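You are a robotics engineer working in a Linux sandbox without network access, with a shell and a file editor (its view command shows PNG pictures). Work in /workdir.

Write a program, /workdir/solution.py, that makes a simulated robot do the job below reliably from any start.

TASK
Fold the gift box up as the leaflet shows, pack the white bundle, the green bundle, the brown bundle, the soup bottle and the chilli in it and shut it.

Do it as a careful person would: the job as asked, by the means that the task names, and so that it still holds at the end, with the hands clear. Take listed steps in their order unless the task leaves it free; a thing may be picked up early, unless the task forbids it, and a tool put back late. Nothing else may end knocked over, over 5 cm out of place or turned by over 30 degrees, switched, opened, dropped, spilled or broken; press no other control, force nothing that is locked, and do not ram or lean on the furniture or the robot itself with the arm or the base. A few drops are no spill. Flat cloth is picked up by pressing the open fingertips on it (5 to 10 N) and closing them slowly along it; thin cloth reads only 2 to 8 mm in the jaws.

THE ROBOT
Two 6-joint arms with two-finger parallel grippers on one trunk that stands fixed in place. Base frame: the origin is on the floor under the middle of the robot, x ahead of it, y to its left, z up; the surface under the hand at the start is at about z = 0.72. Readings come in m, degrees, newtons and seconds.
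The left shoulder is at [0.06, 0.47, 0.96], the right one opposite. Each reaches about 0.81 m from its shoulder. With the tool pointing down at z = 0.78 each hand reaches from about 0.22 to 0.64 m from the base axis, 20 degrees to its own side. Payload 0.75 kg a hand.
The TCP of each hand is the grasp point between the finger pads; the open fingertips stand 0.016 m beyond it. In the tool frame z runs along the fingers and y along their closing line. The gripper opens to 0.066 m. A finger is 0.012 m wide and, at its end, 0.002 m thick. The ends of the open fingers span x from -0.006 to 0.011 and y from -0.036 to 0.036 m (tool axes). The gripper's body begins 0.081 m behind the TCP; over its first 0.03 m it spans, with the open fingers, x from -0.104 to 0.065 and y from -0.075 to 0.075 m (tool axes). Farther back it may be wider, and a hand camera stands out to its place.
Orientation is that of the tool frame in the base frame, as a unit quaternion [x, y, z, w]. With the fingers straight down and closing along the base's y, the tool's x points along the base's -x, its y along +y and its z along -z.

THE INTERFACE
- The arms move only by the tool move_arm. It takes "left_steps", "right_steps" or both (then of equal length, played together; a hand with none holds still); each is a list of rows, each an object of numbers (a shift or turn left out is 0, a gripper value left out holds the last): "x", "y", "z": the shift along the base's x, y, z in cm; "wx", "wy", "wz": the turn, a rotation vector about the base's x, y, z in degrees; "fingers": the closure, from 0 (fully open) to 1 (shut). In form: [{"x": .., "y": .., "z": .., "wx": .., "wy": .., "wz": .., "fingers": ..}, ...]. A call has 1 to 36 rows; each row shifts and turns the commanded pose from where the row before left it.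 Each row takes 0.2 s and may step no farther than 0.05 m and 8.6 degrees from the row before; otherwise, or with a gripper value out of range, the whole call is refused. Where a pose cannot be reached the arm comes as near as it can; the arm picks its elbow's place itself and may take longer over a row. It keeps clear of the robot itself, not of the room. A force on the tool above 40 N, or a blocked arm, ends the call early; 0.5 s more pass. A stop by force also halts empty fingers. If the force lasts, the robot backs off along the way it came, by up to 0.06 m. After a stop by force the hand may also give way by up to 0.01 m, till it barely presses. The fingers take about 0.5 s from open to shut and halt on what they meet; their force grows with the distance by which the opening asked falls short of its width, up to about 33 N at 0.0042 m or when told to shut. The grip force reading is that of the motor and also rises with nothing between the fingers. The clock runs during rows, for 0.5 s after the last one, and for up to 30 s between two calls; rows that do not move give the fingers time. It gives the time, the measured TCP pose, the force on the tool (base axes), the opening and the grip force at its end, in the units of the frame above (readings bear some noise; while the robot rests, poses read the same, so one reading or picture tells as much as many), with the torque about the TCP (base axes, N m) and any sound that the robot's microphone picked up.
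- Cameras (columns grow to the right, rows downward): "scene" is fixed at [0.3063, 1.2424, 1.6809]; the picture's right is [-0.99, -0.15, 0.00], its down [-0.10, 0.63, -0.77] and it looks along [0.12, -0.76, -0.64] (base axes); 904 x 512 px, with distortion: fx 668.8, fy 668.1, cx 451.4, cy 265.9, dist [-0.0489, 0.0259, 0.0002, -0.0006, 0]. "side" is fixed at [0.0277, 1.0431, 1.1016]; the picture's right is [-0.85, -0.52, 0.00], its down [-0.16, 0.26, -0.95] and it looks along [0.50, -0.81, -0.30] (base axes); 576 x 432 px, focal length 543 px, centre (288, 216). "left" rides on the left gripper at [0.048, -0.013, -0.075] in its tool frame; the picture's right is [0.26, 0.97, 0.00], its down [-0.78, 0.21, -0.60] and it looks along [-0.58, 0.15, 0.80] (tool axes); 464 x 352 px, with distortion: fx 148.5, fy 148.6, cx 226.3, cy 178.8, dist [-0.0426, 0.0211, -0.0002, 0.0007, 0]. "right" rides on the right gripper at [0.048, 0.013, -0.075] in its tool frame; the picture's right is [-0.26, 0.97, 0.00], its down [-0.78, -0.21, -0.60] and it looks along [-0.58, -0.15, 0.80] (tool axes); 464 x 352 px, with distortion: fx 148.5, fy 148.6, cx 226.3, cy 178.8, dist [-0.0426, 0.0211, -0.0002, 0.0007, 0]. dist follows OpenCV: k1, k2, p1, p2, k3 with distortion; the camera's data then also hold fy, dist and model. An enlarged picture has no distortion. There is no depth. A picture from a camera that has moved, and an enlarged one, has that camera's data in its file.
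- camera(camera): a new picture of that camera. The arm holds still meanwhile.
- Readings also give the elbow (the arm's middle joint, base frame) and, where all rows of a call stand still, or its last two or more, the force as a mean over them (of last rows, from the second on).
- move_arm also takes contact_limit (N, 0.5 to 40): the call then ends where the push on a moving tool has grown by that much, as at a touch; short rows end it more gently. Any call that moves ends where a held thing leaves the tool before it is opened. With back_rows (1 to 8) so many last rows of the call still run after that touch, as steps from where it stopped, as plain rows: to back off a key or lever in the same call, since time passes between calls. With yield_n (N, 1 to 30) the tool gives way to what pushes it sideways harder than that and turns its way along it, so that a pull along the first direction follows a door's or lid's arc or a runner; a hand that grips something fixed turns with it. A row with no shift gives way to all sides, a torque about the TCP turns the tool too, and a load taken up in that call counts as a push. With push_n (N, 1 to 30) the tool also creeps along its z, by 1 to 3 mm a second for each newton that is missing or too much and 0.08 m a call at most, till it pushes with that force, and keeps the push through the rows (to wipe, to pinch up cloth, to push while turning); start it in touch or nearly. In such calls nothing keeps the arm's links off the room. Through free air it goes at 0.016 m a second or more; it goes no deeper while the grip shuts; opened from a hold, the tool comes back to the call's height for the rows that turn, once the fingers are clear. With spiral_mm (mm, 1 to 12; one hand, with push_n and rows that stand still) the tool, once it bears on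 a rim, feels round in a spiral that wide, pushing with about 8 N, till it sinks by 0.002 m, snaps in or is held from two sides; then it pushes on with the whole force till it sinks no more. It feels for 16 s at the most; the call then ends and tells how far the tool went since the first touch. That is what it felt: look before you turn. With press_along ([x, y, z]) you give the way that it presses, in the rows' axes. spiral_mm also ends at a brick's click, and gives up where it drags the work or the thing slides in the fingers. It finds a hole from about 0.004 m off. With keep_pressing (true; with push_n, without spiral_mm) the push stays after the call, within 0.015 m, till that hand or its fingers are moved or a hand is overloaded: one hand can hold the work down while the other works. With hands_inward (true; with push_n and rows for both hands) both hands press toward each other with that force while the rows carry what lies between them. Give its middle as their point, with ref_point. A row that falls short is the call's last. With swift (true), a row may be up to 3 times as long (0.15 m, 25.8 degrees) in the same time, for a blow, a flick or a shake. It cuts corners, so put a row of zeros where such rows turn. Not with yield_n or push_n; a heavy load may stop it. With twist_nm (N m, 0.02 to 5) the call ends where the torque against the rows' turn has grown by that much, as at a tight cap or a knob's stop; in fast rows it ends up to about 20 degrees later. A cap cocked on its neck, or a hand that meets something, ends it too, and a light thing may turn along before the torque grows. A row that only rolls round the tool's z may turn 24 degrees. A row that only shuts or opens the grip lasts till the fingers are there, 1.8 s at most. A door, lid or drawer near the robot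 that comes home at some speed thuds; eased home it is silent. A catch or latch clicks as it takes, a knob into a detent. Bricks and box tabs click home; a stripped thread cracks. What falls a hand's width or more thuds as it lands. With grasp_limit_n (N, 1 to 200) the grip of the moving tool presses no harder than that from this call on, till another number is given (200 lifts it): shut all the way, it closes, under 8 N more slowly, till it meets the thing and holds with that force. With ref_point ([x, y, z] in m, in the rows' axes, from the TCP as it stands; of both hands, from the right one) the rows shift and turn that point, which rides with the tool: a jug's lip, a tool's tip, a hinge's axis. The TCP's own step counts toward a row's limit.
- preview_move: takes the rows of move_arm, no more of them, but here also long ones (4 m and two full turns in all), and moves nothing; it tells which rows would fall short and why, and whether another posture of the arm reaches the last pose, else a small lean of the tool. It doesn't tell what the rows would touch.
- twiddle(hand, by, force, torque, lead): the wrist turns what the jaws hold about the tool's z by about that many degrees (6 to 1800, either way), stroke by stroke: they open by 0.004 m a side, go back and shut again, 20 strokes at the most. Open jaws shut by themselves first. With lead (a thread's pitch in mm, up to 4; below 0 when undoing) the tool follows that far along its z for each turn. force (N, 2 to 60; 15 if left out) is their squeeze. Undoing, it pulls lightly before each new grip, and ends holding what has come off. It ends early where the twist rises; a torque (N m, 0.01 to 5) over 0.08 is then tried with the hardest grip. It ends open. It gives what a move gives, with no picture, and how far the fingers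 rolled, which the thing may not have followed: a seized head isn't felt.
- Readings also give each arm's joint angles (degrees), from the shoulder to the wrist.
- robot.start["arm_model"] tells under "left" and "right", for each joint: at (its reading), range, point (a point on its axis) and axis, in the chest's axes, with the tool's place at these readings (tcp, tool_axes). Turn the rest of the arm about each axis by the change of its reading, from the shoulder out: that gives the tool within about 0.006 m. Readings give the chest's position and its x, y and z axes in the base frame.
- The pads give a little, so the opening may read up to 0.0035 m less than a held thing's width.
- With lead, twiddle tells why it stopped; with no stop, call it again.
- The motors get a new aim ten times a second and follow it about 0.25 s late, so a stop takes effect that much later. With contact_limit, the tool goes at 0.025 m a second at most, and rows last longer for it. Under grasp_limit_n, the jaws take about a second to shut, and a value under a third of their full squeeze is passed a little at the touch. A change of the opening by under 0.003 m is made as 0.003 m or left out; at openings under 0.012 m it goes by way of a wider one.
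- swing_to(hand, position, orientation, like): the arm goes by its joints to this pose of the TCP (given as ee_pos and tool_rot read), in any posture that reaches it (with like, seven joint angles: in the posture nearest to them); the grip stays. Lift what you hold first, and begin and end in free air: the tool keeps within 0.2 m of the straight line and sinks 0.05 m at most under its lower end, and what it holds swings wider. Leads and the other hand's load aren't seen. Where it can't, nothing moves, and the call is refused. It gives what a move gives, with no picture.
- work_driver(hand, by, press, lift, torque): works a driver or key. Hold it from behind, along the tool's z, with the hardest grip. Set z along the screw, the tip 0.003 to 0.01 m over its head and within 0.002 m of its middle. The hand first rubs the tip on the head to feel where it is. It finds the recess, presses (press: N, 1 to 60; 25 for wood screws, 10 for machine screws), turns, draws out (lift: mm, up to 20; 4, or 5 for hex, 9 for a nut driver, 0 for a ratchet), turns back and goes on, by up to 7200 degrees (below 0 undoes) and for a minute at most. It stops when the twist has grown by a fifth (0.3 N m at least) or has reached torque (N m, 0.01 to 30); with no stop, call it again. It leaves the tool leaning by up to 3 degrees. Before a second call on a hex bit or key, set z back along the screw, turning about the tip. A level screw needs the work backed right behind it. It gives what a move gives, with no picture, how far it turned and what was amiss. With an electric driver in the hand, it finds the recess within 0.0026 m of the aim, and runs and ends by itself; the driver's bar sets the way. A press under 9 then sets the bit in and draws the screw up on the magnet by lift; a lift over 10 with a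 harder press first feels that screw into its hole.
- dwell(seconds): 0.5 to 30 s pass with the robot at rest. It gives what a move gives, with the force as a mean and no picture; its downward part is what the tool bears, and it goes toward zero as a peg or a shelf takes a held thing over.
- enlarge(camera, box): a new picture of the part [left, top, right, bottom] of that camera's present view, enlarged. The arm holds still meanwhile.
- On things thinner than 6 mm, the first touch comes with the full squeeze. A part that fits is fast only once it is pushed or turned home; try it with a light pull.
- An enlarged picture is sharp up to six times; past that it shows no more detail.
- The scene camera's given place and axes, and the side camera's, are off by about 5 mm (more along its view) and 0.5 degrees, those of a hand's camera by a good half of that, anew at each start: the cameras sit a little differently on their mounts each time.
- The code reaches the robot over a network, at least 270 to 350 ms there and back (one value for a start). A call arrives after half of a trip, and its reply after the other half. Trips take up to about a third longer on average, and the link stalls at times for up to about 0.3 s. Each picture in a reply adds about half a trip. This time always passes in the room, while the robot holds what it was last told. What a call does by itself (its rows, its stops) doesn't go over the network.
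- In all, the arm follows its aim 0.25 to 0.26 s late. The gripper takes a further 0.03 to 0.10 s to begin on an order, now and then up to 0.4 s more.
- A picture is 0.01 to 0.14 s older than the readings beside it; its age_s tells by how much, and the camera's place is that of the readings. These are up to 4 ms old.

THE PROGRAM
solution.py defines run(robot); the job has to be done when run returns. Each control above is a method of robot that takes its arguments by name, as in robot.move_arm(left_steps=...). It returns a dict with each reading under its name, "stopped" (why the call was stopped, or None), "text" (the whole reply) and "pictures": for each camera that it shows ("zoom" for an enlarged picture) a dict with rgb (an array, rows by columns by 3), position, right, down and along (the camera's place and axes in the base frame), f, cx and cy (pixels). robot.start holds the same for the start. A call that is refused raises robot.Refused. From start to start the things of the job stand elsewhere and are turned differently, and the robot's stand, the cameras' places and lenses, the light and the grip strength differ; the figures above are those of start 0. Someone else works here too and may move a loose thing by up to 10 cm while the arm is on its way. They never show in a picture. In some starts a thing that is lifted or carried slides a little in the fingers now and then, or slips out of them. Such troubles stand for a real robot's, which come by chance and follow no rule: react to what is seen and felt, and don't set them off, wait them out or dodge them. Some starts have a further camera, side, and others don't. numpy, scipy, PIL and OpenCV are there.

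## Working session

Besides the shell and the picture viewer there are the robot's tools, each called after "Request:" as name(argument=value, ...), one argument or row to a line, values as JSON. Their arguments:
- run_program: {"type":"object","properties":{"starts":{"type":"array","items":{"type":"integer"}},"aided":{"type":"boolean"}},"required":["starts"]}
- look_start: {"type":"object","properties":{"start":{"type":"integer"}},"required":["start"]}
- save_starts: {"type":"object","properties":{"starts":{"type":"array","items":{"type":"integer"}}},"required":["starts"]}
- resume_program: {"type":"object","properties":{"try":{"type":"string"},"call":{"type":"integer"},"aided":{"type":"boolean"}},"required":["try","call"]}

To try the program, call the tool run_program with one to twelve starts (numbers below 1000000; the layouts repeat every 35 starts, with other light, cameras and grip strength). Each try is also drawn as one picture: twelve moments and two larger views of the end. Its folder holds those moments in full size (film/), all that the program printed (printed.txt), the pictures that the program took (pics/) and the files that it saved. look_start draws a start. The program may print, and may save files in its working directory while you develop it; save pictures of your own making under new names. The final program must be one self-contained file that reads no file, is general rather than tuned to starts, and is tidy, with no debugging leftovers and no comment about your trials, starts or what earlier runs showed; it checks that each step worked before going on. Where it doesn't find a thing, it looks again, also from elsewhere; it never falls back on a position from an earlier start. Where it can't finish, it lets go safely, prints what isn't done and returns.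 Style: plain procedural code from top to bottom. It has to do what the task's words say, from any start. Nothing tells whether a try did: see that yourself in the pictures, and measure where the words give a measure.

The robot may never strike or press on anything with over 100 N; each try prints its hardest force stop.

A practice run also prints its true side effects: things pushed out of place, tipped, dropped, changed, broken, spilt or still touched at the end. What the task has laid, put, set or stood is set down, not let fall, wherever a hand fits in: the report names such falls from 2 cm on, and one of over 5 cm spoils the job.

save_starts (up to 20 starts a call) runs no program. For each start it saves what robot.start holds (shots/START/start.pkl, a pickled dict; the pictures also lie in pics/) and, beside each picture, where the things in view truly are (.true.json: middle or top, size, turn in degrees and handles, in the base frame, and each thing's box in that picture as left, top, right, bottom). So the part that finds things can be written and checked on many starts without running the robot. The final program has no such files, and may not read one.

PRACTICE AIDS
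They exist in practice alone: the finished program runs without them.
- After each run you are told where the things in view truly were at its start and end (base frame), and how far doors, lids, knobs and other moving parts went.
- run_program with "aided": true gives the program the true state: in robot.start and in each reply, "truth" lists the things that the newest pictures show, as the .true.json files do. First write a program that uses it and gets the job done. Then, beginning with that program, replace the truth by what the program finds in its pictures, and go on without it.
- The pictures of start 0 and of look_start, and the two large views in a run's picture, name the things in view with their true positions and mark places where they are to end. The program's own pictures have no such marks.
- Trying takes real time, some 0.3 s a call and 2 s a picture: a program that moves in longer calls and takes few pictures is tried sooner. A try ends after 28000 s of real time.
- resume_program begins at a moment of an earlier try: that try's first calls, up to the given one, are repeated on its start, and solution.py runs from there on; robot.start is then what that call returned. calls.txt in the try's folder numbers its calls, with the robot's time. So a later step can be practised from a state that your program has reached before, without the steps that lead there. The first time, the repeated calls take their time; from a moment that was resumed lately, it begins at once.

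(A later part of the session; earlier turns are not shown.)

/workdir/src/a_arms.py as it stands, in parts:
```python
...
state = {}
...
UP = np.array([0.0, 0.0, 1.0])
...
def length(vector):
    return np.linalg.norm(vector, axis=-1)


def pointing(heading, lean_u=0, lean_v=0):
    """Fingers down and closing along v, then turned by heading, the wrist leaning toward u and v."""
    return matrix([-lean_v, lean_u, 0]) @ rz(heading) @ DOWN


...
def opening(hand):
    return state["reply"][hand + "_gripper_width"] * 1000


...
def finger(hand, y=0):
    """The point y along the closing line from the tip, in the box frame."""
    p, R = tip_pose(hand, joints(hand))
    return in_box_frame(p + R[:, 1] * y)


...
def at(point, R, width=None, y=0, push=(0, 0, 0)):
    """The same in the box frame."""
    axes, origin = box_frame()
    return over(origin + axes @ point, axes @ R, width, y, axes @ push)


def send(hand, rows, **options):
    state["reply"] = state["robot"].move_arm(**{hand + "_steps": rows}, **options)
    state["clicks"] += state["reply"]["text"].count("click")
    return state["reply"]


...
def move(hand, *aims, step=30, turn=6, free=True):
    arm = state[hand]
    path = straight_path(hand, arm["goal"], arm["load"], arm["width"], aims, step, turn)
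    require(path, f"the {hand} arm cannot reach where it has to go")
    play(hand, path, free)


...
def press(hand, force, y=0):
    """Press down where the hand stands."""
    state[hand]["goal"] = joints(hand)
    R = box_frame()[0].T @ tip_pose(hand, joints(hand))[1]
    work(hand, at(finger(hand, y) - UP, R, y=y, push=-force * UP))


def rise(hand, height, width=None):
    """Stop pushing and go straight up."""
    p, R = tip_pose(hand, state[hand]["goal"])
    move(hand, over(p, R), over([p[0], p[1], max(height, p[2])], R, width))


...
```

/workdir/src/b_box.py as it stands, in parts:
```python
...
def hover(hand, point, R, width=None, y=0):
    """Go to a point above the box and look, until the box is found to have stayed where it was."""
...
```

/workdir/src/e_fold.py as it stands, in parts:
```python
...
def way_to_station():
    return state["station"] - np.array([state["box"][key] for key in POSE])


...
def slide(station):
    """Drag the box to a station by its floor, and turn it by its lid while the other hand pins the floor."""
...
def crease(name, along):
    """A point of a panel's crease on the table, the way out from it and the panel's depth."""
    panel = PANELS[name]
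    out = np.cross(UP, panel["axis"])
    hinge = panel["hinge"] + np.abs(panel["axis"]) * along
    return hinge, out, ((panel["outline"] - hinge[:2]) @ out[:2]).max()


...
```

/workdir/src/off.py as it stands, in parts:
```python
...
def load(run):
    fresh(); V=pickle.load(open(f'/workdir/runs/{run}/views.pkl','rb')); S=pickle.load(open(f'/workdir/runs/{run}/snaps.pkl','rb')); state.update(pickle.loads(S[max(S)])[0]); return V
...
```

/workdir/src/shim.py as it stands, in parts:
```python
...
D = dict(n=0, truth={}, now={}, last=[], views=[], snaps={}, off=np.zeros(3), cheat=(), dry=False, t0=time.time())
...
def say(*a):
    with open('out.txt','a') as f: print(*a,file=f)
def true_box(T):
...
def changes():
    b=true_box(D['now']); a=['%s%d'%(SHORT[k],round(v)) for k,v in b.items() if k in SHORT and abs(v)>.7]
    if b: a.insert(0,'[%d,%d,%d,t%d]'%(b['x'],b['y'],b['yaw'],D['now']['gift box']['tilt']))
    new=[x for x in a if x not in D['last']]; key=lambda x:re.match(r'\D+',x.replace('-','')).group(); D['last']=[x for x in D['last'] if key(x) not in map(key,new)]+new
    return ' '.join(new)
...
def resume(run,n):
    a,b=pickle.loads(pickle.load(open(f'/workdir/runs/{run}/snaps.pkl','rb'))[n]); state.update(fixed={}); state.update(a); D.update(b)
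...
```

Request:
run_program(
  starts=[0,2,9,11,16,18],
  aided=true,
)

```text
start 0: the program ran to its end; ended at 1481 s after 626 calls; force stops 0; side effects: gift box is still touched; gift box inner is still touched; picture: runs/059_start0/film.png
truly, at the start (base frame, m): gift box middle [0.428, 0.296, 0.721], turned -25.0 degrees; white bundle middle [0.436, -0.002, 0.73], turned -22.0 degrees; gift box inside top [0.429, 0.297, 0.723], turned -25.0 degrees; green bundle middle [0.61, -0.14, 0.73], turned -101.0 degrees; brown bundle middle [0.433, -0.108, 0.73], turned 0.0 degrees; soup bottle middle [0.397, -0.23, 0.732], turned -173.0 degrees; chilli middle [0.51, -0.209, 0.733], turned -7.0 degrees; gift box inner wall middle [0.359, 0.143, 0.721], turned to -0.0 degrees (shut 90.0, open 0.0); gift box wall top middle [0.371, 0.17, 0.721], turned to -0.0 degrees (shut 90.0, open 0.0); gift box front wall middle [0.383, 0.197, 0.721], turned to -0.0 degrees (shut 90.0, open 0.0); gift box right front ear middle [0.5, 0.145, 0.721], turned to -0.0 degrees (shut 90.0, open 0.0); gift box left front ear middle [0.267, 0.251, 0.721], turned to -0.0 degrees (shut 90.0, open 0.0); gift box right side middle [0.545, 0.242, 0.721], turned to 0.0 degrees (shut 90.0, open 0.0); gift box left side middle [0.312, 0.349, 0.721], turned to 0.0 degrees (shut 90.0, open 0.0); gift box back wall middle [0.473, 0.394, 0.721], turned to -0.0 degrees (shut 90.0, open 0.0); gift box right back ear middle [0.589, 0.34, 0.721], turned to 0.0 degrees (shut 90.0, open 0.0)
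truly, at the end (base frame, m): gift box middle [0.388, 0.002, 0.721], turned 1.0 degrees; white bundle middle [0.496, -0.515, 0.73], turned -90.0 degrees; gift box inside top [0.388, 0.003, 0.723], turned 1.0 degrees; green bundle middle [0.313, -0.357, 0.73], turned -90.0 degrees; brown bundle middle [0.374, -0.515, 0.73], turned -89.0 degrees; soup bottle middle [0.313, -0.515, 0.732], turned -89.0 degrees; chilli middle [0.431, -0.517, 0.733], turned -41.0 degrees; gift box right front ear middle [0.463, -0.075, 0.749], turned to 89.6 degrees (shut 90.0, open 0.0); gift box wall top middle [0.39, -0.077, 0.777], turned to 51.0 degrees (shut 90.0, open 0.0); gift box inner wall middle [0.389, -0.049, 0.78], turned to 36.9 degrees (shut 90.0, open 0.0); gift box front wall middle [0.39, -0.08, 0.748], turned to 90.0 degrees (shut 90.0, open 0.0); gift box back wall middle [0.385, 0.11, 0.722], turned to 0.0 degrees (shut 90.0, open 0.0); gift box right back ear middle [0.459, 0.085, 0.749], turned to 82.7 degrees (shut 90.0, open 0.0); gift box left back ear middle [0.312, 0.081, 0.749], turned to 83.4 degrees (shut 90.0, open 0.0); gift box right side middle [0.49, 0.004, 0.748], turned to 87.5 degrees (shut 90.0, open 0.0); gift box left side middle [0.285, -0.001, 0.748], turned to 87.5 degrees (shut 90.0, open 0.0)
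truly, parts that move: gift box inner wall turns from 90 (shut) to 0 (open) degrees: -0 at the start, -0.1 to 36.9 on the way, 36.9 at the end; gift box wall top turns from 90 (shut) to 0 (open) degrees: -0 at the start, -0.4 to 51 on the way, 51 at the end; gift box front wall turns from 90 (shut) to 0 (open) degrees: -0 at the start, -0.1 to 90 on the way, 90 at the end; gift box right front ear turns from 90 (shut) to 0 (open) degrees: -0 at the start, -77.6 to 155.8 on the way, 89.6 at the end; gift box left front ear turns from 90 (shut) to 0 (open) degrees: -0 at the start, -69.2 to 156.2 on the way, 83.3 at the end; gift box right side turns from 90 (shut) to 0 (open) degrees: 0 at the start, 0 to 160.7 on the way, 87.5 at the end; gift box left side turns from 90 (shut) to 0 (open) degrees: 0 at the start, 0 to 158 on the way, 87.5 at the end; gift box back wall turns from 90 (shut) to 0 (open) degrees: -0 at the start, -0.3 to -0 on the way, 0 at the end

start 2: the program ran to its end; ended at 1015 s after 420 calls; force stops 0; side effects: gift box is still touched; gift box inner is still touched; picture: runs/059_start2/film.png
truly, at the start (base frame, m): gift box middle [0.309, 0.153, 0.721], turned 11.0 degrees; white bundle middle [0.321, -0.154, 0.73], turned -4.0 degrees; gift box inside top [0.309, 0.154, 0.723], turned 11.0 degrees; green bundle middle [0.528, -0.316, 0.73], turned -142.0 degrees; brown bundle middle [0.289, -0.232, 0.73], turned 11.0 degrees; soup bottle middle [0.495, -0.049, 0.732], turned -139.0 degrees; chilli middle [0.272, -0.36, 0.733], turned -158.0 degrees; gift box front wall middle [0.33, 0.046, 0.721], turned to -0.0 degrees (shut 90.0, open 0.0); gift box wall top middle [0.336, 0.017, 0.721], turned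 to -0.0 degrees (shut 90.0, open 0.0); gift box inner wall middle [0.341, -0.012, 0.721], turned to -0.0 degrees (shut 90.0, open 0.0); gift box right front ear middle [0.455, 0.072, 0.721], turned to -0.0 degrees (shut 90.0, open 0.0); gift box right side middle [0.435, 0.177, 0.721], turned to 0.0 degrees (shut 90.0, open 0.0); gift box left front ear middle [0.204, 0.022, 0.721], turned to -0.0 degrees (shut 90.0, open 0.0); gift box left side middle [0.183, 0.128, 0.721], turned to 0.0 degrees (shut 90.0, open 0.0); gift box back wall middle [0.288, 0.259, 0.721], turned to -0.0 degrees (shut 90.0, open 0.0); gift box right back ear middle [0.414, 0.283, 0.721], turned to 0.0 degrees (shut 90.0, open 0.0)
truly, at the end (base frame, m): gift box middle [0.381, 0.004, 0.721], turned 1.0 degrees; white bundle middle [0.369, -0.515, 0.73], turned -90.0 degrees; gift box inside top [0.381, 0.005, 0.723], turned 1.0 degrees; green bundle middle [0.528, -0.316, 0.73], turned -142.0 degrees; brown bundle middle [0.309, -0.519, 0.73], turned 90.0 degrees; soup bottle middle [0.428, -0.517, 0.732], turned -90.0 degrees; chilli middle [0.272, -0.36, 0.733], turned -158.0 degrees; gift box right front ear middle [0.455, -0.073, 0.749], turned to 90.5 degrees (shut 90.0, open 0.0); gift box wall top middle [0.382, -0.075, 0.777], turned to 49.5 degrees (shut 90.0, open 0.0); gift box inner wall middle [0.381, -0.046, 0.779], turned to 40.0 degrees (shut 90.0, open 0.0); gift box front wall middle [0.382, -0.078, 0.748], turned to 90.5 degrees (shut 90.0, open 0.0); gift box back wall middle [0.379, 0.112, 0.722], turned to 0.0 degrees (shut 90.0, open 0.0); gift box right back ear middle [0.453, 0.087, 0.749], turned to 81.8 degrees (shut 90.0, open 0.0); gift box left back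 ear middle [0.306, 0.084, 0.749], turned to 83.4 degrees (shut 90.0, open 0.0); gift box right side middle [0.483, 0.005, 0.748], turned to 87.4 degrees (shut 90.0, open 0.0); gift box left side middle [0.278, 0.002, 0.748], turned to 87.5 degrees (shut 90.0, open 0.0)
truly, parts that move: gift box front wall turns from 90 (shut) to 0 (open) degrees: -0 at the start, -0.1 to 90.5 on the way, 90.5 at the end; gift box wall top turns from 90 (shut) to 0 (open) degrees: -0 at the start, -0.2 to 49.5 on the way, 49.5 at the end; gift box inner wall turns from 90 (shut) to 0 (open) degrees: -0 at the start, -0 to 40 on the way, 40 at the end; gift box right front ear turns from 90 (shut) to 0 (open) degrees: -0 at the start, -77.4 to 154 on the way, 90.5 at the end; gift box right side turns from 90 (shut) to 0 (open) degrees: 0 at the start, 0 to 160.6 on the way, 87.4 at the end; gift box left front ear turns from 90 (shut) to 0 (open) degrees: -0 at the start, -69.5 to 155.7 on the way, 83.4 at the end; gift box left side turns from 90 (shut) to 0 (open) degrees: 0 at the start, 0 to 158.1 on the way, 87.5 at the end; gift box back wall turns from 90 (shut) to 0 (open) degrees: -0 at the start, -0.4 to -0 on the way, 0 at the end

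start 9: the program ran to its end; ended at 1138 s after 459 calls; force stops 0; side effects: gift box is still touched; gift box inner is still touched; picture: runs/059_start9/film.png
truly, at the start (base frame, m): gift box middle [0.399, 0.111, 0.721], turned 15.0 degrees; white bundle middle [0.467, -0.145, 0.73], turned -7.0 degrees; gift box inside top [0.398, 0.113, 0.723], turned 15.0 degrees; green bundle middle [0.341, -0.219, 0.73], turned -3.0 degrees; brown bundle middle [0.313, -0.306, 0.73], turned 2.0 degrees; soup bottle middle [0.552, -0.236, 0.732], turned 88.0 degrees; chilli middle [0.517, -0.355, 0.733], turned 4.0 degrees; gift box left front ear middle [0.303, -0.026, 0.721], turned to -0.0 degrees (shut 90.0, open 0.0); gift box left side middle [0.275, 0.078, 0.721], turned to 0.0 degrees (shut 90.0, open 0.0); gift box front wall middle [0.427, 0.007, 0.721], turned to -0.0 degrees (shut 90.0, open 0.0); gift box wall top middle [0.435, -0.022, 0.721], turned to -0.0 degrees (shut 90.0, open 0.0); gift box inner wall middle [0.442, -0.05, 0.721], turned to -0.0 degrees (shut 90.0, open 0.0); gift box left back ear middle [0.247, 0.182, 0.721], turned to 0.0 degrees (shut 90.0, open 0.0); gift box back wall middle [0.37, 0.216, 0.721], turned to -0.0 degrees (shut 90.0, open 0.0); gift box right front ear middle [0.55, 0.041, 0.721], turned to -0.0 degrees (shut 90.0, open 0.0); gift box right side middle [0.522, 0.145, 0.721], turned to 0.0 degrees (shut 90.0, open 0.0)
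truly, at the end (base frame, m): gift box middle [0.38, 0.002, 0.721], turned 1.0 degrees; white bundle middle [0.367, -0.517, 0.73], turned -90.0 degrees; gift box inside top [0.38, 0.003, 0.723], turned 1.0 degrees; green bundle middle [0.308, -0.519, 0.73], turned -90.0 degrees; brown bundle middle [0.313, -0.306, 0.73], turned 2.0 degrees; soup bottle middle [0.428, -0.52, 0.732], turned 89.0 degrees; chilli middle [0.517, -0.355, 0.733], turned 4.0 degrees; gift box right front ear middle [0.455, -0.075, 0.749], turned to 90.1 degrees (shut 90.0, open 0.0); gift box wall top middle [0.382, -0.077, 0.777], turned to 51.7 degrees (shut 90.0, open 0.0); gift box inner wall middle [0.381, -0.048, 0.778], turned to 38.5 degrees (shut 90.0, open 0.0); gift box front wall middle [0.382, -0.08, 0.748], turned to 90.5 degrees (shut 90.0, open 0.0); gift box back wall middle [0.377, 0.11, 0.722], turned to 0.0 degrees (shut 90.0, open 0.0); gift box left back ear middle [0.305, 0.081, 0.749], turned to 84.2 degrees (shut 90.0, open 0.0); gift box right back ear middle [0.451, 0.085, 0.749], turned to 82.5 degrees (shut 90.0, open 0.0); gift box right side middle [0.482, 0.004, 0.748], turned to 87.6 degrees (shut 90.0, open 0.0); gift box left side middle [0.277, -0.001, 0.748], turned to 87.5 degrees (shut 90.0, open 0.0)
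truly, parts that move: gift box left front ear turns from 90 (shut) to 0 (open) degrees: -0 at the start, -68.7 to 155.4 on the way, 83.2 at the end; gift box left side turns from 90 (shut) to 0 (open) degrees: 0 at the start, 0 to 157.8 on the way, 87.5 at the end; gift box front wall turns from 90 (shut) to 0 (open) degrees: -0 at the start, -0.1 to 90.5 on the way, 90.5 at the end; gift box wall top turns from 90 (shut) to 0 (open) degrees: -0 at the start, -0 to 51.7 on the way, 51.7 at the end; gift box inner wall turns from 90 (shut) to 0 (open) degrees: -0 at the start, -0 to 38.5 on the way, 38.5 at the end; gift box left back ear turns from 90 (shut) to 0 (open) degrees: 0 at the start, -68.7 to 157.2 on the way, 84.2 at the end; gift box back wall turns from 90 (shut) to 0 (open) degrees: -0 at the start, -0.5 to -0 on the way, 0 at the end; gift box right front ear turns from 90 (shut) to 0 (open) degrees: -0 at the start, -77.2 to 154.5 on the way, 90.1 at the end

start 11: the program ran to its end; ended at 808 s after 339 calls; force stops 0; side effects: gift box right side is still touched; picture: runs/059_start11/film.png
truly, at the start (base frame, m): gift box middle [0.418, 0.134, 0.721], turned -30.0 degrees; white bundle middle [0.46, -0.124, 0.73], turned -3.0 degrees; gift box inside top [0.419, 0.136, 0.723], turned -30.0 degrees; green bundle middle [0.512, -0.406, 0.73], turned 12.0 degrees; brown bundle middle [0.364, -0.271, 0.73], turned -141.0 degrees; soup bottle middle [0.599, -0.291, 0.732], turned -38.0 degrees; chilli middle [0.546, -0.189, 0.733], turned -116.0 degrees; gift box front wall middle [0.364, 0.04, 0.721], turned to -0.0 degrees (shut 90.0, open 0.0); gift box wall top middle [0.349, 0.014, 0.721], turned to -0.0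 degrees (shut 90.0, open 0.0); gift box right side middle [0.529, 0.071, 0.721], turned to 0.0 degrees (shut 90.0, open 0.0); gift box left side middle [0.306, 0.198, 0.721], turned to 0.0 degrees (shut 90.0, open 0.0); gift box back wall middle [0.471, 0.229, 0.721], turned to -0.0 degrees (shut 90.0, open 0.0); gift box inner wall middle [0.335, -0.011, 0.721], turned to -0.0 degrees (shut 90.0, open 0.0); gift box right front ear middle [0.476, -0.022, 0.721], turned to -0.0 degrees (shut 90.0, open 0.0); gift box left front ear middle [0.253, 0.104, 0.721], turned to -0.0 degrees (shut 90.0, open 0.0); gift box right back ear middle [0.582, 0.165, 0.721], turned to 0.0 degrees (shut 90.0, open 0.0)
truly, at the end (base frame, m): gift box middle [0.403, 0.084, 0.722], turned 3.0 degrees; white bundle middle [0.364, -0.519, 0.73], turned -91.0 degrees; gift box inside top [0.403, 0.086, 0.723], turned 3.0 degrees; green bundle middle [0.512, -0.406, 0.73], turned 12.0 degrees; brown bundle middle [0.304, -0.521, 0.73], turned -90.0 degrees; soup bottle middle [0.599, -0.291, 0.732], turned -38.0 degrees; chilli middle [0.421, -0.52, 0.733], turned -146.0 degrees; gift box right side middle [0.531, 0.091, 0.721], turned to 0.3 degrees (shut 90.0, open 0.0); gift box right back ear middle [0.526, 0.198, 0.722], turned to 0.1 degrees (shut 90.0, open 0.0); gift box back wall middle [0.398, 0.193, 0.722], turned to 0.1 degrees (shut 90.0, open 0.0); gift box right front ear middle [0.536, -0.017, 0.722], turned to 0.0 degrees (shut 90.0, open 0.0); gift box right lid wing middle [0.51, 0.304, 0.722], turned to 0.1 degrees (shut 90.0, open 0.0); gift box front wall middle [0.408, -0.024, 0.722], turned to 0.0 degrees (shut 90.0, open 0.0); gift box lid middle [0.393, 0.295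, 0.722], turned to -0.0 degrees (shut 90.0, open 0.0); gift box wall top middle [0.41, -0.054, 0.722], turned to 0.0 degrees (shut 90.0, open 0.0); gift box inner wall middle [0.411, -0.083, 0.722], turned to -0.0 degrees (shut 90.0, open 0.0)
truly, parts that move: gift box front wall turns from 90 (shut) to 0 (open) degrees: -0 at the start, -0 to -0 on the way, 0 at the end; gift box wall top turns from 90 (shut) to 0 (open) degrees: -0 at the start, -0 to -0 on the way, 0 at the end; gift box right side turns from 90 (shut) to 0 (open) degrees: 0 at the start, 0 to 4 on the way, 0.3 at the end; gift box left side turns from 90 (shut) to 0 (open) degrees: 0 at the start, 0 to 0 on the way, 0 at the end; gift box back wall turns from 90 (shut) to 0 (open) degrees: -0 at the start, -0 to 0.1 on the way, 0.1 at the end; gift box inner wall turns from 90 (shut) to 0 (open) degrees: -0 at the start, -0 to -0 on the way, -0 at the end; gift box right front ear turns from 90 (shut) to 0 (open) degrees: -0 at the start, -0 to -0 on the way, 0 at the end; gift box left front ear turns from 90 (shut) to 0 (open) degrees: -0 at the start, -0 to -0 on the way, 0 at the end

start 16: the program ran to its end; ended at 732 s after 313 calls; force stops 0; side effects: gift box is still touched; gift box right side is still touched; picture: runs/059_start16/film.png
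truly, at the start (base frame, m): gift box middle [0.383, 0.34, 0.721], turned 12.0 degrees; white bundle middle [0.361, 0.064, 0.73], turned 19.0 degrees; gift box inside top [0.382, 0.341, 0.723], turned 12.0 degrees; green bundle middle [0.329, -0.133, 0.73], turned -118.0 degrees; brown bundle middle [0.502, -0.109, 0.73], turned -118.0 degrees; soup bottle middle [0.514, 0.054, 0.732], turned 25.0 degrees; chilli middle [0.556, 0.129, 0.733], turned 54.0 degrees; gift box right side middle [0.508, 0.366, 0.721], turned to 0.0 degrees (shut 90.0, open 0.0); gift box right back ear middle [0.486, 0.471, 0.721], turned to 0.0 degrees (shut 90.0, open 0.0); gift box back wall middle [0.361, 0.446, 0.721], turned to -0.0 degrees (shut 90.0, open 0.0); leaflet middle [0.687, 0.416, 0.853], turned -80.0 degrees; gift box right front ear middle [0.53, 0.261, 0.721], turned to -0.0 degrees (shut 90.0, open 0.0); gift box front wall middle [0.405, 0.234, 0.721], turned to -0.0 degrees (shut 90.0, open 0.0); gift box wall top middle [0.411, 0.204, 0.721], turned to -0.0 degrees (shut 90.0, open 0.0); gift box right lid wing middle [0.454, 0.574, 0.721], turned to 0.0 degrees (shut 90.0, open 0.0); gift box inner wall middle [0.417, 0.176, 0.721], turned to -0.0 degrees (shut 90.0, open 0.0)
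truly, at the end (base frame, m): gift box middle [0.408, 0.077, 0.721], turned 4.0 degrees; white bundle middle [0.43, -0.525, 0.73], turned 89.0 degrees; gift box inside top [0.408, 0.079, 0.723], turned 4.0 degrees; green bundle middle [0.309, -0.522, 0.73], turned -91.0 degrees; brown bundle middle [0.37, -0.523, 0.73], turned -91.0 degrees; soup bottle middle [0.492, -0.517, 0.732], turned -91.0 degrees; chilli middle [0.536, -0.447, 0.733], turned -51.0 degrees; gift box right side middle [0.535, 0.087, 0.724], turned to 5.2 degrees (shut 90.0, open 0.0); gift box right back ear middle [0.527, 0.195, 0.724], turned to 0.1 degrees (shut 90.0, open 0.0); gift box back wall middle [0.399, 0.185, 0.722], turned to 0.0 degrees (shut 90.0, open 0.0); gift box right front ear middle [0.544, -0.02, 0.724], turned to 0.0 degrees (shut 90.0, open 0.0); gift box right lid wing middle [0.508, 0.3, 0.722], turned to 0.0 degrees (shut 90.0, open 0.0); gift box front wall middle [0.416, -0.03, 0.722], turned to 0.0 degrees (shut 90.0, open 0.0); gift box lid middle [0.392, 0.288, 0.722], turned to -0.0 degrees (shut 90.0, open 0.0); gift box wall top middle [0.418, -0.06, 0.722], turned to -0.0 degrees (shut 90.0, open 0.0); gift box inner wall middle [0.421, -0.09, 0.722], turned to -0.0 degrees (shut 90.0, open 0.0)
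truly, parts that move: gift box right side turns from 90 (shut) to 0 (open) degrees: 0 at the start, 0 to 5.2 on the way, 5.2 at the end; gift box right back ear turns from 90 (shut) to 0 (open) degrees: 0 at the start, 0 to 0.1 on the way, 0.1 at the end; gift box back wall turns from 90 (shut) to 0 (open) degrees: -0 at the start, -0 to -0 on the way, 0 at the end; gift box right front ear turns from 90 (shut) to 0 (open) degrees: -0 at the start, -0 to -0 on the way, 0 at the end; gift box front wall turns from 90 (shut) to 0 (open) degrees: -0 at the start, -0 to -0 on the way, 0 at the end; gift box wall top turns from 90 (shut) to 0 (open) degrees: -0 at the start, -0 to -0 on the way, -0 at the end; gift box right lid wing turns from 90 (shut) to 0 (open) degrees: 0 at the start, 0 to 0 on the way, 0 at the end; gift box inner wall turns from 90 (shut) to 0 (open) degrees: -0 at the start, -0 to -0 on the way, -0 at the end

start 18: the program ran to its end; ended at 768 s after 327 calls; force stops 0; side effects: gift box right side is still touched; picture: runs/059_start18/film.png
truly, at the start (base frame, m): gift box middle [0.366, 0.159, 0.721], turned 23.0 degrees; white bundle middle [0.544, -0.19, 0.73], turned 97.0 degrees; gift box inside top [0.365, 0.16, 0.723], turned 23.0 degrees; green bundle middle [0.352, -0.169, 0.73], turned -40.0 degrees; brown bundle middle [0.381, -0.38, 0.73], turned 87.0 degrees; soup bottle middle [0.466, -0.219, 0.732], turned -100.0 degrees; chilli middle [0.521, -0.347, 0.733], turned -7.0 degrees; gift box front wall middle [0.409, 0.059, 0.721], turned to -0.0 degrees (shut 90.0, open 0.0); gift box left front ear middle [0.291, 0.009, 0.721], turned to -0.0 degrees (shut 90.0, open 0.0); gift box wall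 top middle [0.42, 0.032, 0.721], turned to -0.0 degrees (shut 90.0, open 0.0); gift box inner wall middle [0.432, 0.005, 0.721], turned to -0.0 degrees (shut 90.0, open 0.0); gift box left side middle [0.248, 0.108, 0.721], turned to 0.0 degrees (shut 90.0, open 0.0); gift box right front ear middle [0.526, 0.11, 0.721], turned to -0.0 degrees (shut 90.0, open 0.0); gift box left back ear middle [0.206, 0.207, 0.721], turned to 0.0 degrees (shut 90.0, open 0.0); gift box right side middle [0.484, 0.209, 0.721], turned to 0.0 degrees (shut 90.0, open 0.0); gift box back wall middle [0.324, 0.258, 0.721], turned to -0.0 degrees (shut 90.0, open 0.0)
truly, at the end (base frame, m): gift box middle [0.403, 0.085, 0.722], turned 6.0 degrees; white bundle middle [0.495, -0.512, 0.73], turned 90.0 degrees; gift box inside top [0.403, 0.087, 0.723], turned 6.0 degrees; green bundle middle [0.313, -0.513, 0.73], turned -89.0 degrees; brown bundle middle [0.381, -0.38, 0.73], turned 87.0 degrees; soup bottle middle [0.405, -0.514, 0.732], turned -179.0 degrees; chilli middle [0.446, -0.395, 0.733], turned -37.0 degrees; gift box right side middle [0.531, 0.098, 0.723], turned to 3.2 degrees (shut 90.0, open 0.0); gift box right back ear middle [0.52, 0.205, 0.723], turned to 0.0 degrees (shut 90.0, open 0.0); gift box back wall middle [0.393, 0.193, 0.722], turned to 0.1 degrees (shut 90.0, open 0.0); gift box right front ear middle [0.542, -0.009, 0.723], turned to 0.0 degrees (shut 90.0, open 0.0); gift box right lid wing middle [0.499, 0.311, 0.722], turned to 0.1 degrees (shut 90.0, open 0.0); leaflet middle [0.711, 0.124, 0.853], turned -85.0 degrees; gift box front wall middle [0.414, -0.022, 0.722], turned to 0.0 degrees (shut 90.0, open 0.0); gift box lid middle [0.382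, 0.296, 0.722], turned to -0.1 degrees (shut 90.0, open 0.0); gift box wall top middle [0.417, -0.052, 0.722], turned to -0.0 degrees (shut 90.0, open 0.0)
truly, parts that move: gift box front wall turns from 90 (shut) to 0 (open) degrees: -0 at the start, -0 to -0 on the way, 0 at the end; gift box left front ear turns from 90 (shut) to 0 (open) degrees: -0 at the start, -0 to -0 on the way, 0 at the end; gift box wall top turns from 90 (shut) to 0 (open) degrees: -0 at the start, -0 to -0 on the way, -0 at the end; gift box inner wall turns from 90 (shut) to 0 (open) degrees: -0 at the start, -0 to -0 on the way, -0 at the end; gift box left side turns from 90 (shut) to 0 (open) degrees: 0 at the start, 0 to 0 on the way, 0 at the end; gift box right front ear turns from 90 (shut) to 0 (open) degrees: -0 at the start, -0 to -0 on the way, 0 at the end; gift box left back ear turns from 90 (shut) to 0 (open) degrees: 0 at the start, 0 to 0.1 on the way, 0.1 at the end; gift box right side turns from 90 (shut) to 0 (open) degrees: 0 at the start, 0 to 7 on the way, 3.2 at the end
```

```bash
cd /workdir; for d in runs/059_*; do echo "$d $(tail -1 $d/out.txt | cut -c1-250)"; done
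```

```text
runs/059_start0 FAIL 626 Trouble('the right arm cannot reach where it has to go') steps:1502 roll_inner_wall:1240 wrapped:1455 work:285 move:279 require:25 
runs/059_start11 FAIL 339 Trouble('the left arm cannot reach where it has to go') steps:1502 raise_sides:1189 pry:1102 wrapped:1455 work:285 move:279 require:25 
runs/059_start16 FAIL 313 Trouble('the left arm cannot reach where it has to go') steps:1502 raise_sides:1189 pry:1102 wrapped:1455 work:285 move:279 require:25 
runs/059_start18 FAIL 327 Trouble('the left arm cannot reach where it has to go') steps:1502 raise_sides:1189 pry:1102 wrapped:1455 work:285 move:279 require:25 
runs/059_start2 FAIL 420 Trouble('the right arm cannot reach where it has to go') steps:1502 roll_inner_wall:1240 wrapped:1455 work:285 move:279 require:25 
runs/059_start9 FAIL 459 Trouble('the right arm cannot reach where it has to go') steps:1502 roll_inner_wall:1240 wrapped:1455 work:285 move:279 require:25 
```

```bash
cd /workdir; for s in 0 2 9 11 16 18; do echo "-- $s"; grep " pry:\| cal " runs/059_start$s/out.txt | grep -v "pry:14\|pry:30" | cut -c1-100 | head -$((s==0?22:9)) | tail -n +2; done
```

```text
-- 0
348 cal 8.6 [12, 11] [409.3  72.3   3. ] [ 16.3 -13.7   0. ] [ 0.6  1.7 -5.9] [ 2.4  0.4 -3.4]
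422 cal 1.1 [11, 11] [392.1  84.7   4.7] [-0.9 -1.3  0. ] [-0.3 -1.4  2.1] [ 2.3  0.1 -2.7]
425 pry:11 see l 93/0.93 [-0.8  1.3 -0.5] 
429 pry:15 L(130 42 0.9) e(0 0 -2) f(0 0 -18) w66.0 
430 pry:16 L(128 41 1.2) e(-2 -1 -2) f(0 1 -18) w57.4 [395,86,5,t0]
431 pry:23 L(105 43 3.6) e(-17 2 -16) f(3 0 -12) w0.0 [400,86,6,t0] FS6
436 pry:11 see l 99/0.91 [ 0.1  0.5 -0.9] 
439 pry:11 see l 94/0.91 [ 0.1  0.5 -1. ] 
443 pry:15 L(130 46 1.6) e(1 0 0) f(-1 0 -19) w62.6 
444 pry:16 L(133 46 1.1) e(4 0 0) f(-3 2 -18) w48.4 [404,86,5,t0] FS2
445 pry:23 L(127 45 19.6) e(-1 0 3) f(1 0 -23) w47.2 FS41
449 pry:11 see l 85/0.79 [ 1.5 -1.7 -0.2] 
453 pry:15 L(-128 -2 1.4) e(0 0 0) f(0 0 -20) w64.2 
454 pry:16 L(-126 -2 1.4) e(2 0 0) f(0 0 -20) w59.2 
455 pry:23 L(-121 -2 19.7) e(0 0 -1) f(0 0 -17) w54.2 [401,86,5,t0] FS16 NS42
605 pry:11 see r 60/0.98 [-1.2  0.1 -0.4] 
609 pry:15 R(-3 -167 2.3) e(0 0 1) f(1 1 -22) w65.2 
610 pry:16 R(-3 -166 2.1) e(-1 0 0) f(1 1 -22) w56.8 [385,0,1,t0]
611 pry:23 R(-3 -162 20.0) e(0 -1 0) f(-1 -1 -19) w53.2 To11 In29
-- 2
244 cal 1.4 [12, 11] [394.1  82.8   6.6] [ 3.1 -2.2  0. ] [-2.   1.7  0.2] [-0.8  1.5  0.2]
247 pry:11 see l 99/0.98 [-0.1  0.7 -0.5] 
251 pry:15 L(131 45 1.8) e(2 -1 1) f(-1 1 -20) w66.0 
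252 pry:16 L(130 44 1.9) e(0 -2 1) f(0 0 -21) w56.2 [394,85,7,t0]
253 pry:23 L(111 45 9.1) e(-13 1 -11) f(2 0 -14) w16.1 [395,86,7,t0] FS4
258 pry:11 see l 108/0.99 [ 0.4  1.9 -0. ] 
261 pry:11 see l 102/0.98 [0.6 1.6 0.1] 
265 pry:15 L(132 45 2.1) e(2 0 0) f(-1 1 -19) w63.6 
-- 9
276 cal 0.8 [12, 11] [395.1  77.9   5.8] [ 3.1 -2.1  0. ] [ 0.7 -2.7 -4.9] [ 0.5 -2.4 -2.4]
279 pry:11 see l 103/0.96 [-0.1  0.5 -0.3] 
283 pry:15 L(132 42 3.3) e(1 -1 0) f(-2 2 -18) w66.1 
284 pry:16 L(129 41 3.1) e(-2 -2 0) f(-1 1 -18) w55.9 [394,80,6,t0]
285 pry:23 L(111 44 10.7) e(-12 2 -10) f(2 0 -15) w18.2 [395,80,6,t0] FS4
290 pry:11 see l 113/0.97 [ 0.5  0.3 -0.7] 
294 pry:15 L(130 44 3.7) e(1 0 1) f(0 0 -21) w63.5 
295 pry:16 L(134 44 3.1) e(5 -1 0) f(-2 1 -20) w48.3 [402,81,6,t0] FS1
-- 11
320 cal 1.4 [12, 10] [390.3  84.2   2.7] [-0.7  0.2  0. ] [ 2.   0.4 -1.8] [-3.1 -1.6  5.4]
323 pry:11 see l 104/0.99 [-0.4  0.9  0.5] 
327 pry:15 L(131 44 2.3) e(2 -1 0) f(-1 1 -20) w64.5 
328 pry:16 L(131 44 2.4) e(1 -1 0) f(-1 0 -20) w55.4 [394,84,2,t0]
329 pry:23 L(111 46 7.1) e(-14 2 -13) f(3 -1 -14) w10.5 [395,84,3,t0] FS4
334 pry:11 see l 104/0.98 [0.9 0.6 0.2] 
338 pry:15 L(133 44 2.9) e(1 0 0) f(0 0 -20) w62.8 
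339 pry:16 L(135 42 2.5) e(4 -1 0) f(-1 1 -20) w48.1 [403,84,3,t0]
-- 16
291 cal 0.9 [12, 11] [392.5  78.2   4.5] [-0.5  1.2  0. ] [-0.7  1.4  1.5] [-3.7 -1.3  5.1]
294 pry:11 see l 100/0.99 [-0.3  0.9  0.4] 
298 pry:15 L(130 43 1.3) e(2 -1 0) f(-1 1 -19) w65.3 
299 pry:16 L(129 42 1.4) e(1 -2 0) f(-1 1 -19) w56.4 [395,76,4,t0]
300 pry:23 L(110 43 4.8) e(-14 1 -14) f(3 -1 -13) w1.7 [400,78,5,t0] FS5
305 pry:11 see l 109/0.98 [1.2 1.8 0.4] 
308 pry:11 see l 101/0.99 [1.1 1.6 0.3] 
312 pry:15 L(131 44 1.7) e(1 0 0) f(-2 2 -18) w62.2 
-- 18
305 cal 1.1 [12, 12] [393.1  79.7   5. ] [ 2.1 -5.3  0. ] [ 3.1  1.4 -3.9] [ 0.7 -2.7 -0.4]
308 pry:11 see l 109/0.99 [-0.1  0.6 -1.1] 
312 pry:15 L(129 46 1.2) e(1 0 1) f(0 0 -20) w64.4 
313 pry:16 L(131 45 1.1) e(2 -1 1) f(-1 1 -20) w55.4 [395,84,6,t0]
314 pry:23 L(118 46 12.7) e(-7 0 -6) f(1 0 -17) w31.0 [395,85,6,t0] FS7
319 pry:11 see l 117/0.98 [ 1.3  0.9 -0.8] 
322 pry:11 see l 113/0.98 [ 0.9  0.5 -0.7] 
326 pry:15 L(130 44 1.7) e(1 0 1) f(-1 1 -20) w62.3 
```

```bash
cd /workdir; for r in 059_start2 059_start9 059_start16 059_start18 048_start16 049_start10; do echo "-- $r"; grep " pry:16\| pry:23" runs/$r/out.txt | cut -c1-100 ; done; sed -n '/== raise_sides/,/cal 8.6/p' runs/059_start0/out.txt | tail -4
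```

```text
-- 059_start2
252 pry:16 L(130 44 1.9) e(0 -2 1) f(0 0 -21) w56.2 [394,85,7,t0]
253 pry:23 L(111 45 9.1) e(-13 1 -11) f(2 0 -14) w16.1 [395,86,7,t0] FS4
266 pry:16 L(134 44 1.9) e(4 -1 0) f(-2 2 -18) w49.4 [405,87,7,t0] FS3
267 pry:23 L(128 44 19.7) e(-2 0 2) f(1 -1 -22) w48.0 FS42
276 pry:16 L(-131 0 2.5) e(-3 0 0) f(1 -1 -21) w51.2 [400,87,7,t0]
277 pry:23 L(-125 0 19.5) e(1 0 1) f(-1 1 -19) w50.4 FS16 NS38
404 pry:16 R(1 -170 2.9) e(0 -2 1) f(1 1 -22) w50.1 [379,1,1,t0] NFE83
405 pry:23 R(2 -165 19.1) e(1 1 0) f(-1 -1 -18) w48.6 To3 In35
-- 059_start9
284 pry:16 L(129 41 3.1) e(-2 -2 0) f(-1 1 -18) w55.9 [394,80,6,t0]
285 pry:23 L(111 44 10.7) e(-12 2 -10) f(2 0 -15) w18.2 [395,80,6,t0] FS4
295 pry:16 L(134 44 3.1) e(5 -1 0) f(-2 1 -20) w48.3 [402,81,6,t0] FS1
296 pry:23 L(128 44 21.3) e(-1 0 3) f(1 -1 -22) w46.4 [402,81,7,t0] FS40
305 pry:16 L(-128 -1 3.0) e(-1 0 1) f(0 0 -21) w56.6 [397,81,6,t0]
306 pry:23 L(-125 -2 19.9) e(-2 -1 -1) f(0 1 -18) w50.2 [398,81,7,t0] FS15 NS38
443 pry:16 R(0 -169 3.3) e(0 -1 1) f(1 1 -23) w53.2 [377,-3,1,t0]
444 pry:23 R(1 -164 20.0) e(1 0 0) f(-1 -1 -18) w49.8 To6 In33
-- 059_start16
299 pry:16 L(129 42 1.4) e(1 -2 0) f(-1 1 -19) w56.4 [395,76,4,t0]
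300 pry:23 L(110 43 4.8) e(-14 1 -14) f(3 -1 -13) w1.7 [400,78,5,t0] FS5
313 pry:16 L(132 44 1.6) e(3 0 0) f(-3 2 -17) w50.4 [408,77,4,t0]
313 pry:23 L(132 44 1.6) e(3 0 0) f(-3 2 -17) w50.4 
-- 059_start18
313 pry:16 L(131 45 1.1) e(2 -1 1) f(-1 1 -20) w55.4 [395,84,6,t0]
314 pry:23 L(118 46 12.7) e(-7 0 -6) f(1 0 -17) w31.0 [395,85,6,t0] FS7
327 pry:16 L(134 44 1.5) e(5 -1 1) f(-2 2 -19) w48.6 [403,85,6,t0] FS3
327 pry:23 L(134 44 1.5) e(5 -1 1) f(-2 2 -19) w48.6 
-- 048_start16
298 pry:16 L(130 44 1.3) e(2 -1 0) f(0 0 -21) w56.6 [398,84,3,t0]
299 pry:23 L(111 47 3.9) e(-13 4 -15) f(1 0 -12) w0.0 [404,85,4,t0]
308 pry:16 L(134 43 1.1) e(3 -1 -1) f(-2 2 -18) w50.6 [397,86,4,t0]
309 pry:23 L(117 47 3.4) e(-12 4 -14) f(2 0 -13) w0.0 [401,88,4,t0]
321 pry:16 L(127 44 1.3) e(-2 0 -2) f(0 0 -19) w57.7 [388,88,5,t0]
322 pry:23 L(110 46 7.1) e(-11 2 -12) f(2 -1 -13) w10.5 [393,88,6,t0] FS4
334 pry:16 L(130 42 1.2) e(1 -1 0) f(1 -1 -21) w55.1 [381,89,5,t0] FS5
335 pry:23 L(124 43 18.1) e(-1 0 -1) f(1 -1 -20) w50.1 [380,88,6,t0] FS42
-- 049_start10
357 pry:16 L(130 44 2.9) e(3 0 1) f(-1 0 -20) w56.5 [396,84,6,t0]
358 pry:23 L(125 46 19.6) e(0 2 -1) f(-1 1 -19) w49.9 [394,84,6,t0] FS38
367 pry:16 L(-129 1 1.1) e(-1 0 0) f(1 -1 -22) w54.8 [387,84,6,t0]
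368 pry:23 L(-123 0 19.3) e(1 -1 1) f(0 1 -20) w52.5 FS14 NS40
469 pry:16 R(-1 -170 2.7) e(0 -1 1) f(1 1 -23) w52.2 [378,-6,2,t0]
470 pry:23 R(0 -165 19.3) e(0 0 0) f(-1 -1 -19) w49.3 To3 In35
263 drag:7 L(-1 25 5.4) e(-1 2 0) f(1 -2 -13) w0.0 [393,86,5,t0]
264 drag:8 L(-1 24 6.0) e(0 -1 2) f(1 -1 -2) w0.0 [394,86,5,t0]
273 slide:6 see l 198/0.97 [-2.5  0.7 -0.3] 
348 cal 8.6 [12, 11] [409.3  72.3   3. ] [ 16.3 -13.7   0. ] [ 0.6  1.7 -5.9] [ 2.4  0.4 -3.4]
```

```bash
cd /workdir/src && cat > x_in.py <<'EOF'
def trial(hand,name,along,heading,lean0,force=12):
    hinge, out, depth = crease(name, along)
    inner = -np.sign(pointing(heading)[:, 1] @ out) / 2
    width, point = depth + 9, hinge - 5 * out
    def leaning(angle):
        return pointing(heading, *(angle * out[:2]))
    R, y = leaning(lean0), inner * width
    hover(hand, point + 100 * UP, R, width, y)
    move(hand, at(point + 25 * UP, R, y=y))
    move(hand, at(point + 10 * UP, R, y=y), step=8)
    move(hand, at(point + 3 * UP, R, y=y), step=2,free=False)
    press(hand, 20, y)
    send(hand, [{"fingers": 1}], grasp_limit_n=force); state[hand]['width']=0
    y = inner * opening(hand); pivot = finger(hand, y); L=[]; lean=lean0
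    while 1:
        L.append('%.1f:%.1f'%(lean,opening(hand)))
        if opening(hand)<depth-1 or lean>8: break
        lean+=0.6
        move(hand, at(pivot, leaning(lean), y=y, push=-21*UP),free=False)
    y = inner * opening(hand); pivot = finger(hand, y)
    if opening(hand)>depth-7:
        move(hand, *[at(pivot, leaning(angle), y=y, push=-21 * UP) for angle in (*np.arange(lean, -1.2, -0.4), -9)], turn=3,free=False)
    say('TRY',name,L,'-> w%.1f'%opening(hand),round(true_box(D['now']).get(name,-9)),changes())
    move(hand, at(pivot, leaning(-9), width, y, push=-10 * UP), at(pivot + 8 * UP, leaning(-9), y=y)); rise(hand,100)
    if length(way_to_station() * [1, 1, 3]) > 12: slide(state["station"])
def main():
    resume('059_start2',244)
    slide((380,95,5))
    for i in range(3):
        trial('left','far side',45,-90,3)
        trial('left','far wing',240,-90,3)
        trial('left','flap',0,0,3)
EOF
./mk x_in.py; python3 -c "
import pickle; S=pickle.load(open('/workdir/runs/059_start2/snaps.pkl','rb')); print([k for k in S if 240<k<250]); print(len(pickle.loads(S[244])[0]['rounds']),len(pickle.loads(S[245])[0]['rounds']))"; sed -i 's/244/245/' x_in.py; ./mk x_in.py
```

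```text
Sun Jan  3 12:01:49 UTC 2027
[241, 243, 244, 245, 247, 248, 249]
1 2
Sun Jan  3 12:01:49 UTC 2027
```

Request:
resume_program(
  try="059_start2",
  call=245,
  aided=true,
)

```text
start 2: the program ran to its end; ended at 947 s after 170 calls; force stops 0; side effects: none; picture: runs/060_start2/film.png
truly, at the start (base frame, m): gift box middle [0.309, 0.153, 0.721], turned 11.0 degrees; white bundle middle [0.321, -0.154, 0.73], turned -4.0 degrees; gift box inside top [0.309, 0.154, 0.723], turned 11.0 degrees; green bundle middle [0.528, -0.316, 0.73], turned -142.0 degrees; brown bundle middle [0.289, -0.232, 0.73], turned 11.0 degrees; soup bottle middle [0.495, -0.049, 0.732], turned -139.0 degrees; chilli middle [0.272, -0.36, 0.733], turned -158.0 degrees; gift box front wall middle [0.33, 0.046, 0.721], turned to -0.0 degrees (shut 90.0, open 0.0); gift box wall top middle [0.336, 0.017, 0.721], turned to -0.0 degrees (shut 90.0, open 0.0); gift box inner wall middle [0.341, -0.012, 0.721], turned to -0.0 degrees (shut 90.0, open 0.0); gift box right front ear middle [0.455, 0.072, 0.721], turned to -0.0 degrees (shut 90.0, open 0.0); gift box right side middle [0.435, 0.177, 0.721], turned to 0.0 degrees (shut 90.0, open 0.0); gift box left front ear middle [0.204, 0.022, 0.721], turned to -0.0 degrees (shut 90.0, open 0.0); gift box left side middle [0.183, 0.128, 0.721], turned to 0.0 degrees (shut 90.0, open 0.0); gift box back wall middle [0.288, 0.259, 0.721], turned to -0.0 degrees (shut 90.0, open 0.0); gift box right back ear middle [0.414, 0.283, 0.721], turned to 0.0 degrees (shut 90.0, open 0.0)
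truly, at the end (base frame, m): gift box middle [0.376, 0.097, 0.722], turned 7.0 degrees; white bundle middle [0.369, -0.515, 0.73], turned -90.0 degrees; gift box inside top [0.376, 0.099, 0.723], turned 7.0 degrees; green bundle middle [0.528, -0.316, 0.73], turned -142.0 degrees; brown bundle middle [0.309, -0.519, 0.73], turned 90.0 degrees; soup bottle middle [0.428, -0.517, 0.732], turned -90.0 degrees; chilli middle [0.272, -0.36, 0.733], turned -158.0 degrees; gift box lid flap middle [0.338, 0.404, 0.722], turned to 0.1 degrees (shut 90.0, open 0.0); gift box lid middle [0.35, 0.307, 0.721], turned to 0.0 degrees (shut 90.0, open 0.0); gift box right lid wing middle [0.466, 0.324, 0.722], turned to 0.1 degrees (shut 90.0, open 0.0); gift box left lid wing middle [0.233, 0.295, 0.722], turned to 0.1 degrees (shut 90.0, open 0.0); gift box back wall middle [0.363, 0.204, 0.722], turned to -0.0 degrees (shut 90.0, open 0.0); gift box right back ear middle [0.49, 0.22, 0.722], turned to 0.3 degrees (shut 90.0, open 0.0); gift box left back ear middle [0.236, 0.188, 0.722], turned to 0.2 degrees (shut 90.0, open 0.0); gift box inner wall middle [0.397, -0.069, 0.722], turned to -0.0 degrees (shut 90.0, open 0.0); gift box wall top middle [0.393, -0.04, 0.722], turned to 0.0 degrees (shut 90.0, open 0.0)
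truly, parts that move: gift box front wall turns from 90 (shut) to 0 (open) degrees: -0 at the start, -0 to -0 on the way, 0 at the end; gift box wall top turns from 90 (shut) to 0 (open) degrees: -0 at the start, -0 to -0 on the way, 0 at the end; gift box inner wall turns from 90 (shut) to 0 (open) degrees: -0 at the start, -0 to -0 on the way, -0 at the end; gift box right front ear turns from 90 (shut) to 0 (open) degrees: -0 at the start, -0 to -0 on the way, 0 at the end; gift box right side turns from 90 (shut) to 0 (open) degrees: 0 at the start, 0 to 12.2 on the way, 0.1 at the end; gift box left front ear turns from 90 (shut) to 0 (open) degrees: -0 at the start, -0 to 0.1 on the way, 0 at the end; gift box left side turns from 90 (shut) to 0 (open) degrees: 0 at the start, 0 to 0 on the way, 0 at the end; gift box back wall turns from 90 (shut) to 0 (open) degrees: -0 at the start, -0.1 to -0 on the way, -0 at the end
```

```bash
cd /workdir; N=300 dev/last | grep "TRY\|FAIL\|DONE\|!"
```

```text
TRY far side ['3.0:55.5', '3.6:50.3'] -> w48.6 12 [380,95,6,t0] FS12
TRY far wing ['3.0:48.5', '3.6:48.5', '4.2:45.1', '4.8:41.6'] -> w39.3 13 [376,94,7,t0] FW13
TRY flap ['3.0:49.4', '3.6:45.4', '4.2:39.6'] -> w29.4 0 [371,96,7,t0]
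TRY far side ['3.0:56.6', '3.6:50.9'] -> w49.7 12 [377,92,7,t0]
TRY far wing ['3.0:49.9', '3.6:49.8', '4.2:47.1', '4.8:40.9'] -> w39.4 13 [372,91,7,t0]
TRY flap ['3.0:50.6', '3.6:45.3', '4.2:40.9'] -> w39.2 12 [367,90,8,t0] Fl12
TRY far side ['3.0:55.5', '3.6:50.1'] -> w49.0 12 [384,97,6,t0]
TRY far wing ['3.0:47.4', '3.6:47.5', '4.2:44.0'] -> w43.4 12 [378,97,7,t0] FW12
TRY flap ['3.0:48.2', '3.6:43.9'] -> w43.5 12 [376,99,7,t0]
DONE 415 t947 {'x': 376, 'y': 97, 'yaw': 7, 'To': 0, 'In': 0, 'Ba': 0, 'Li': 0, 'Fl': 0, 'FBE': 0, 'FW': 0, 'NBE': 0, 'NW': 0}
```

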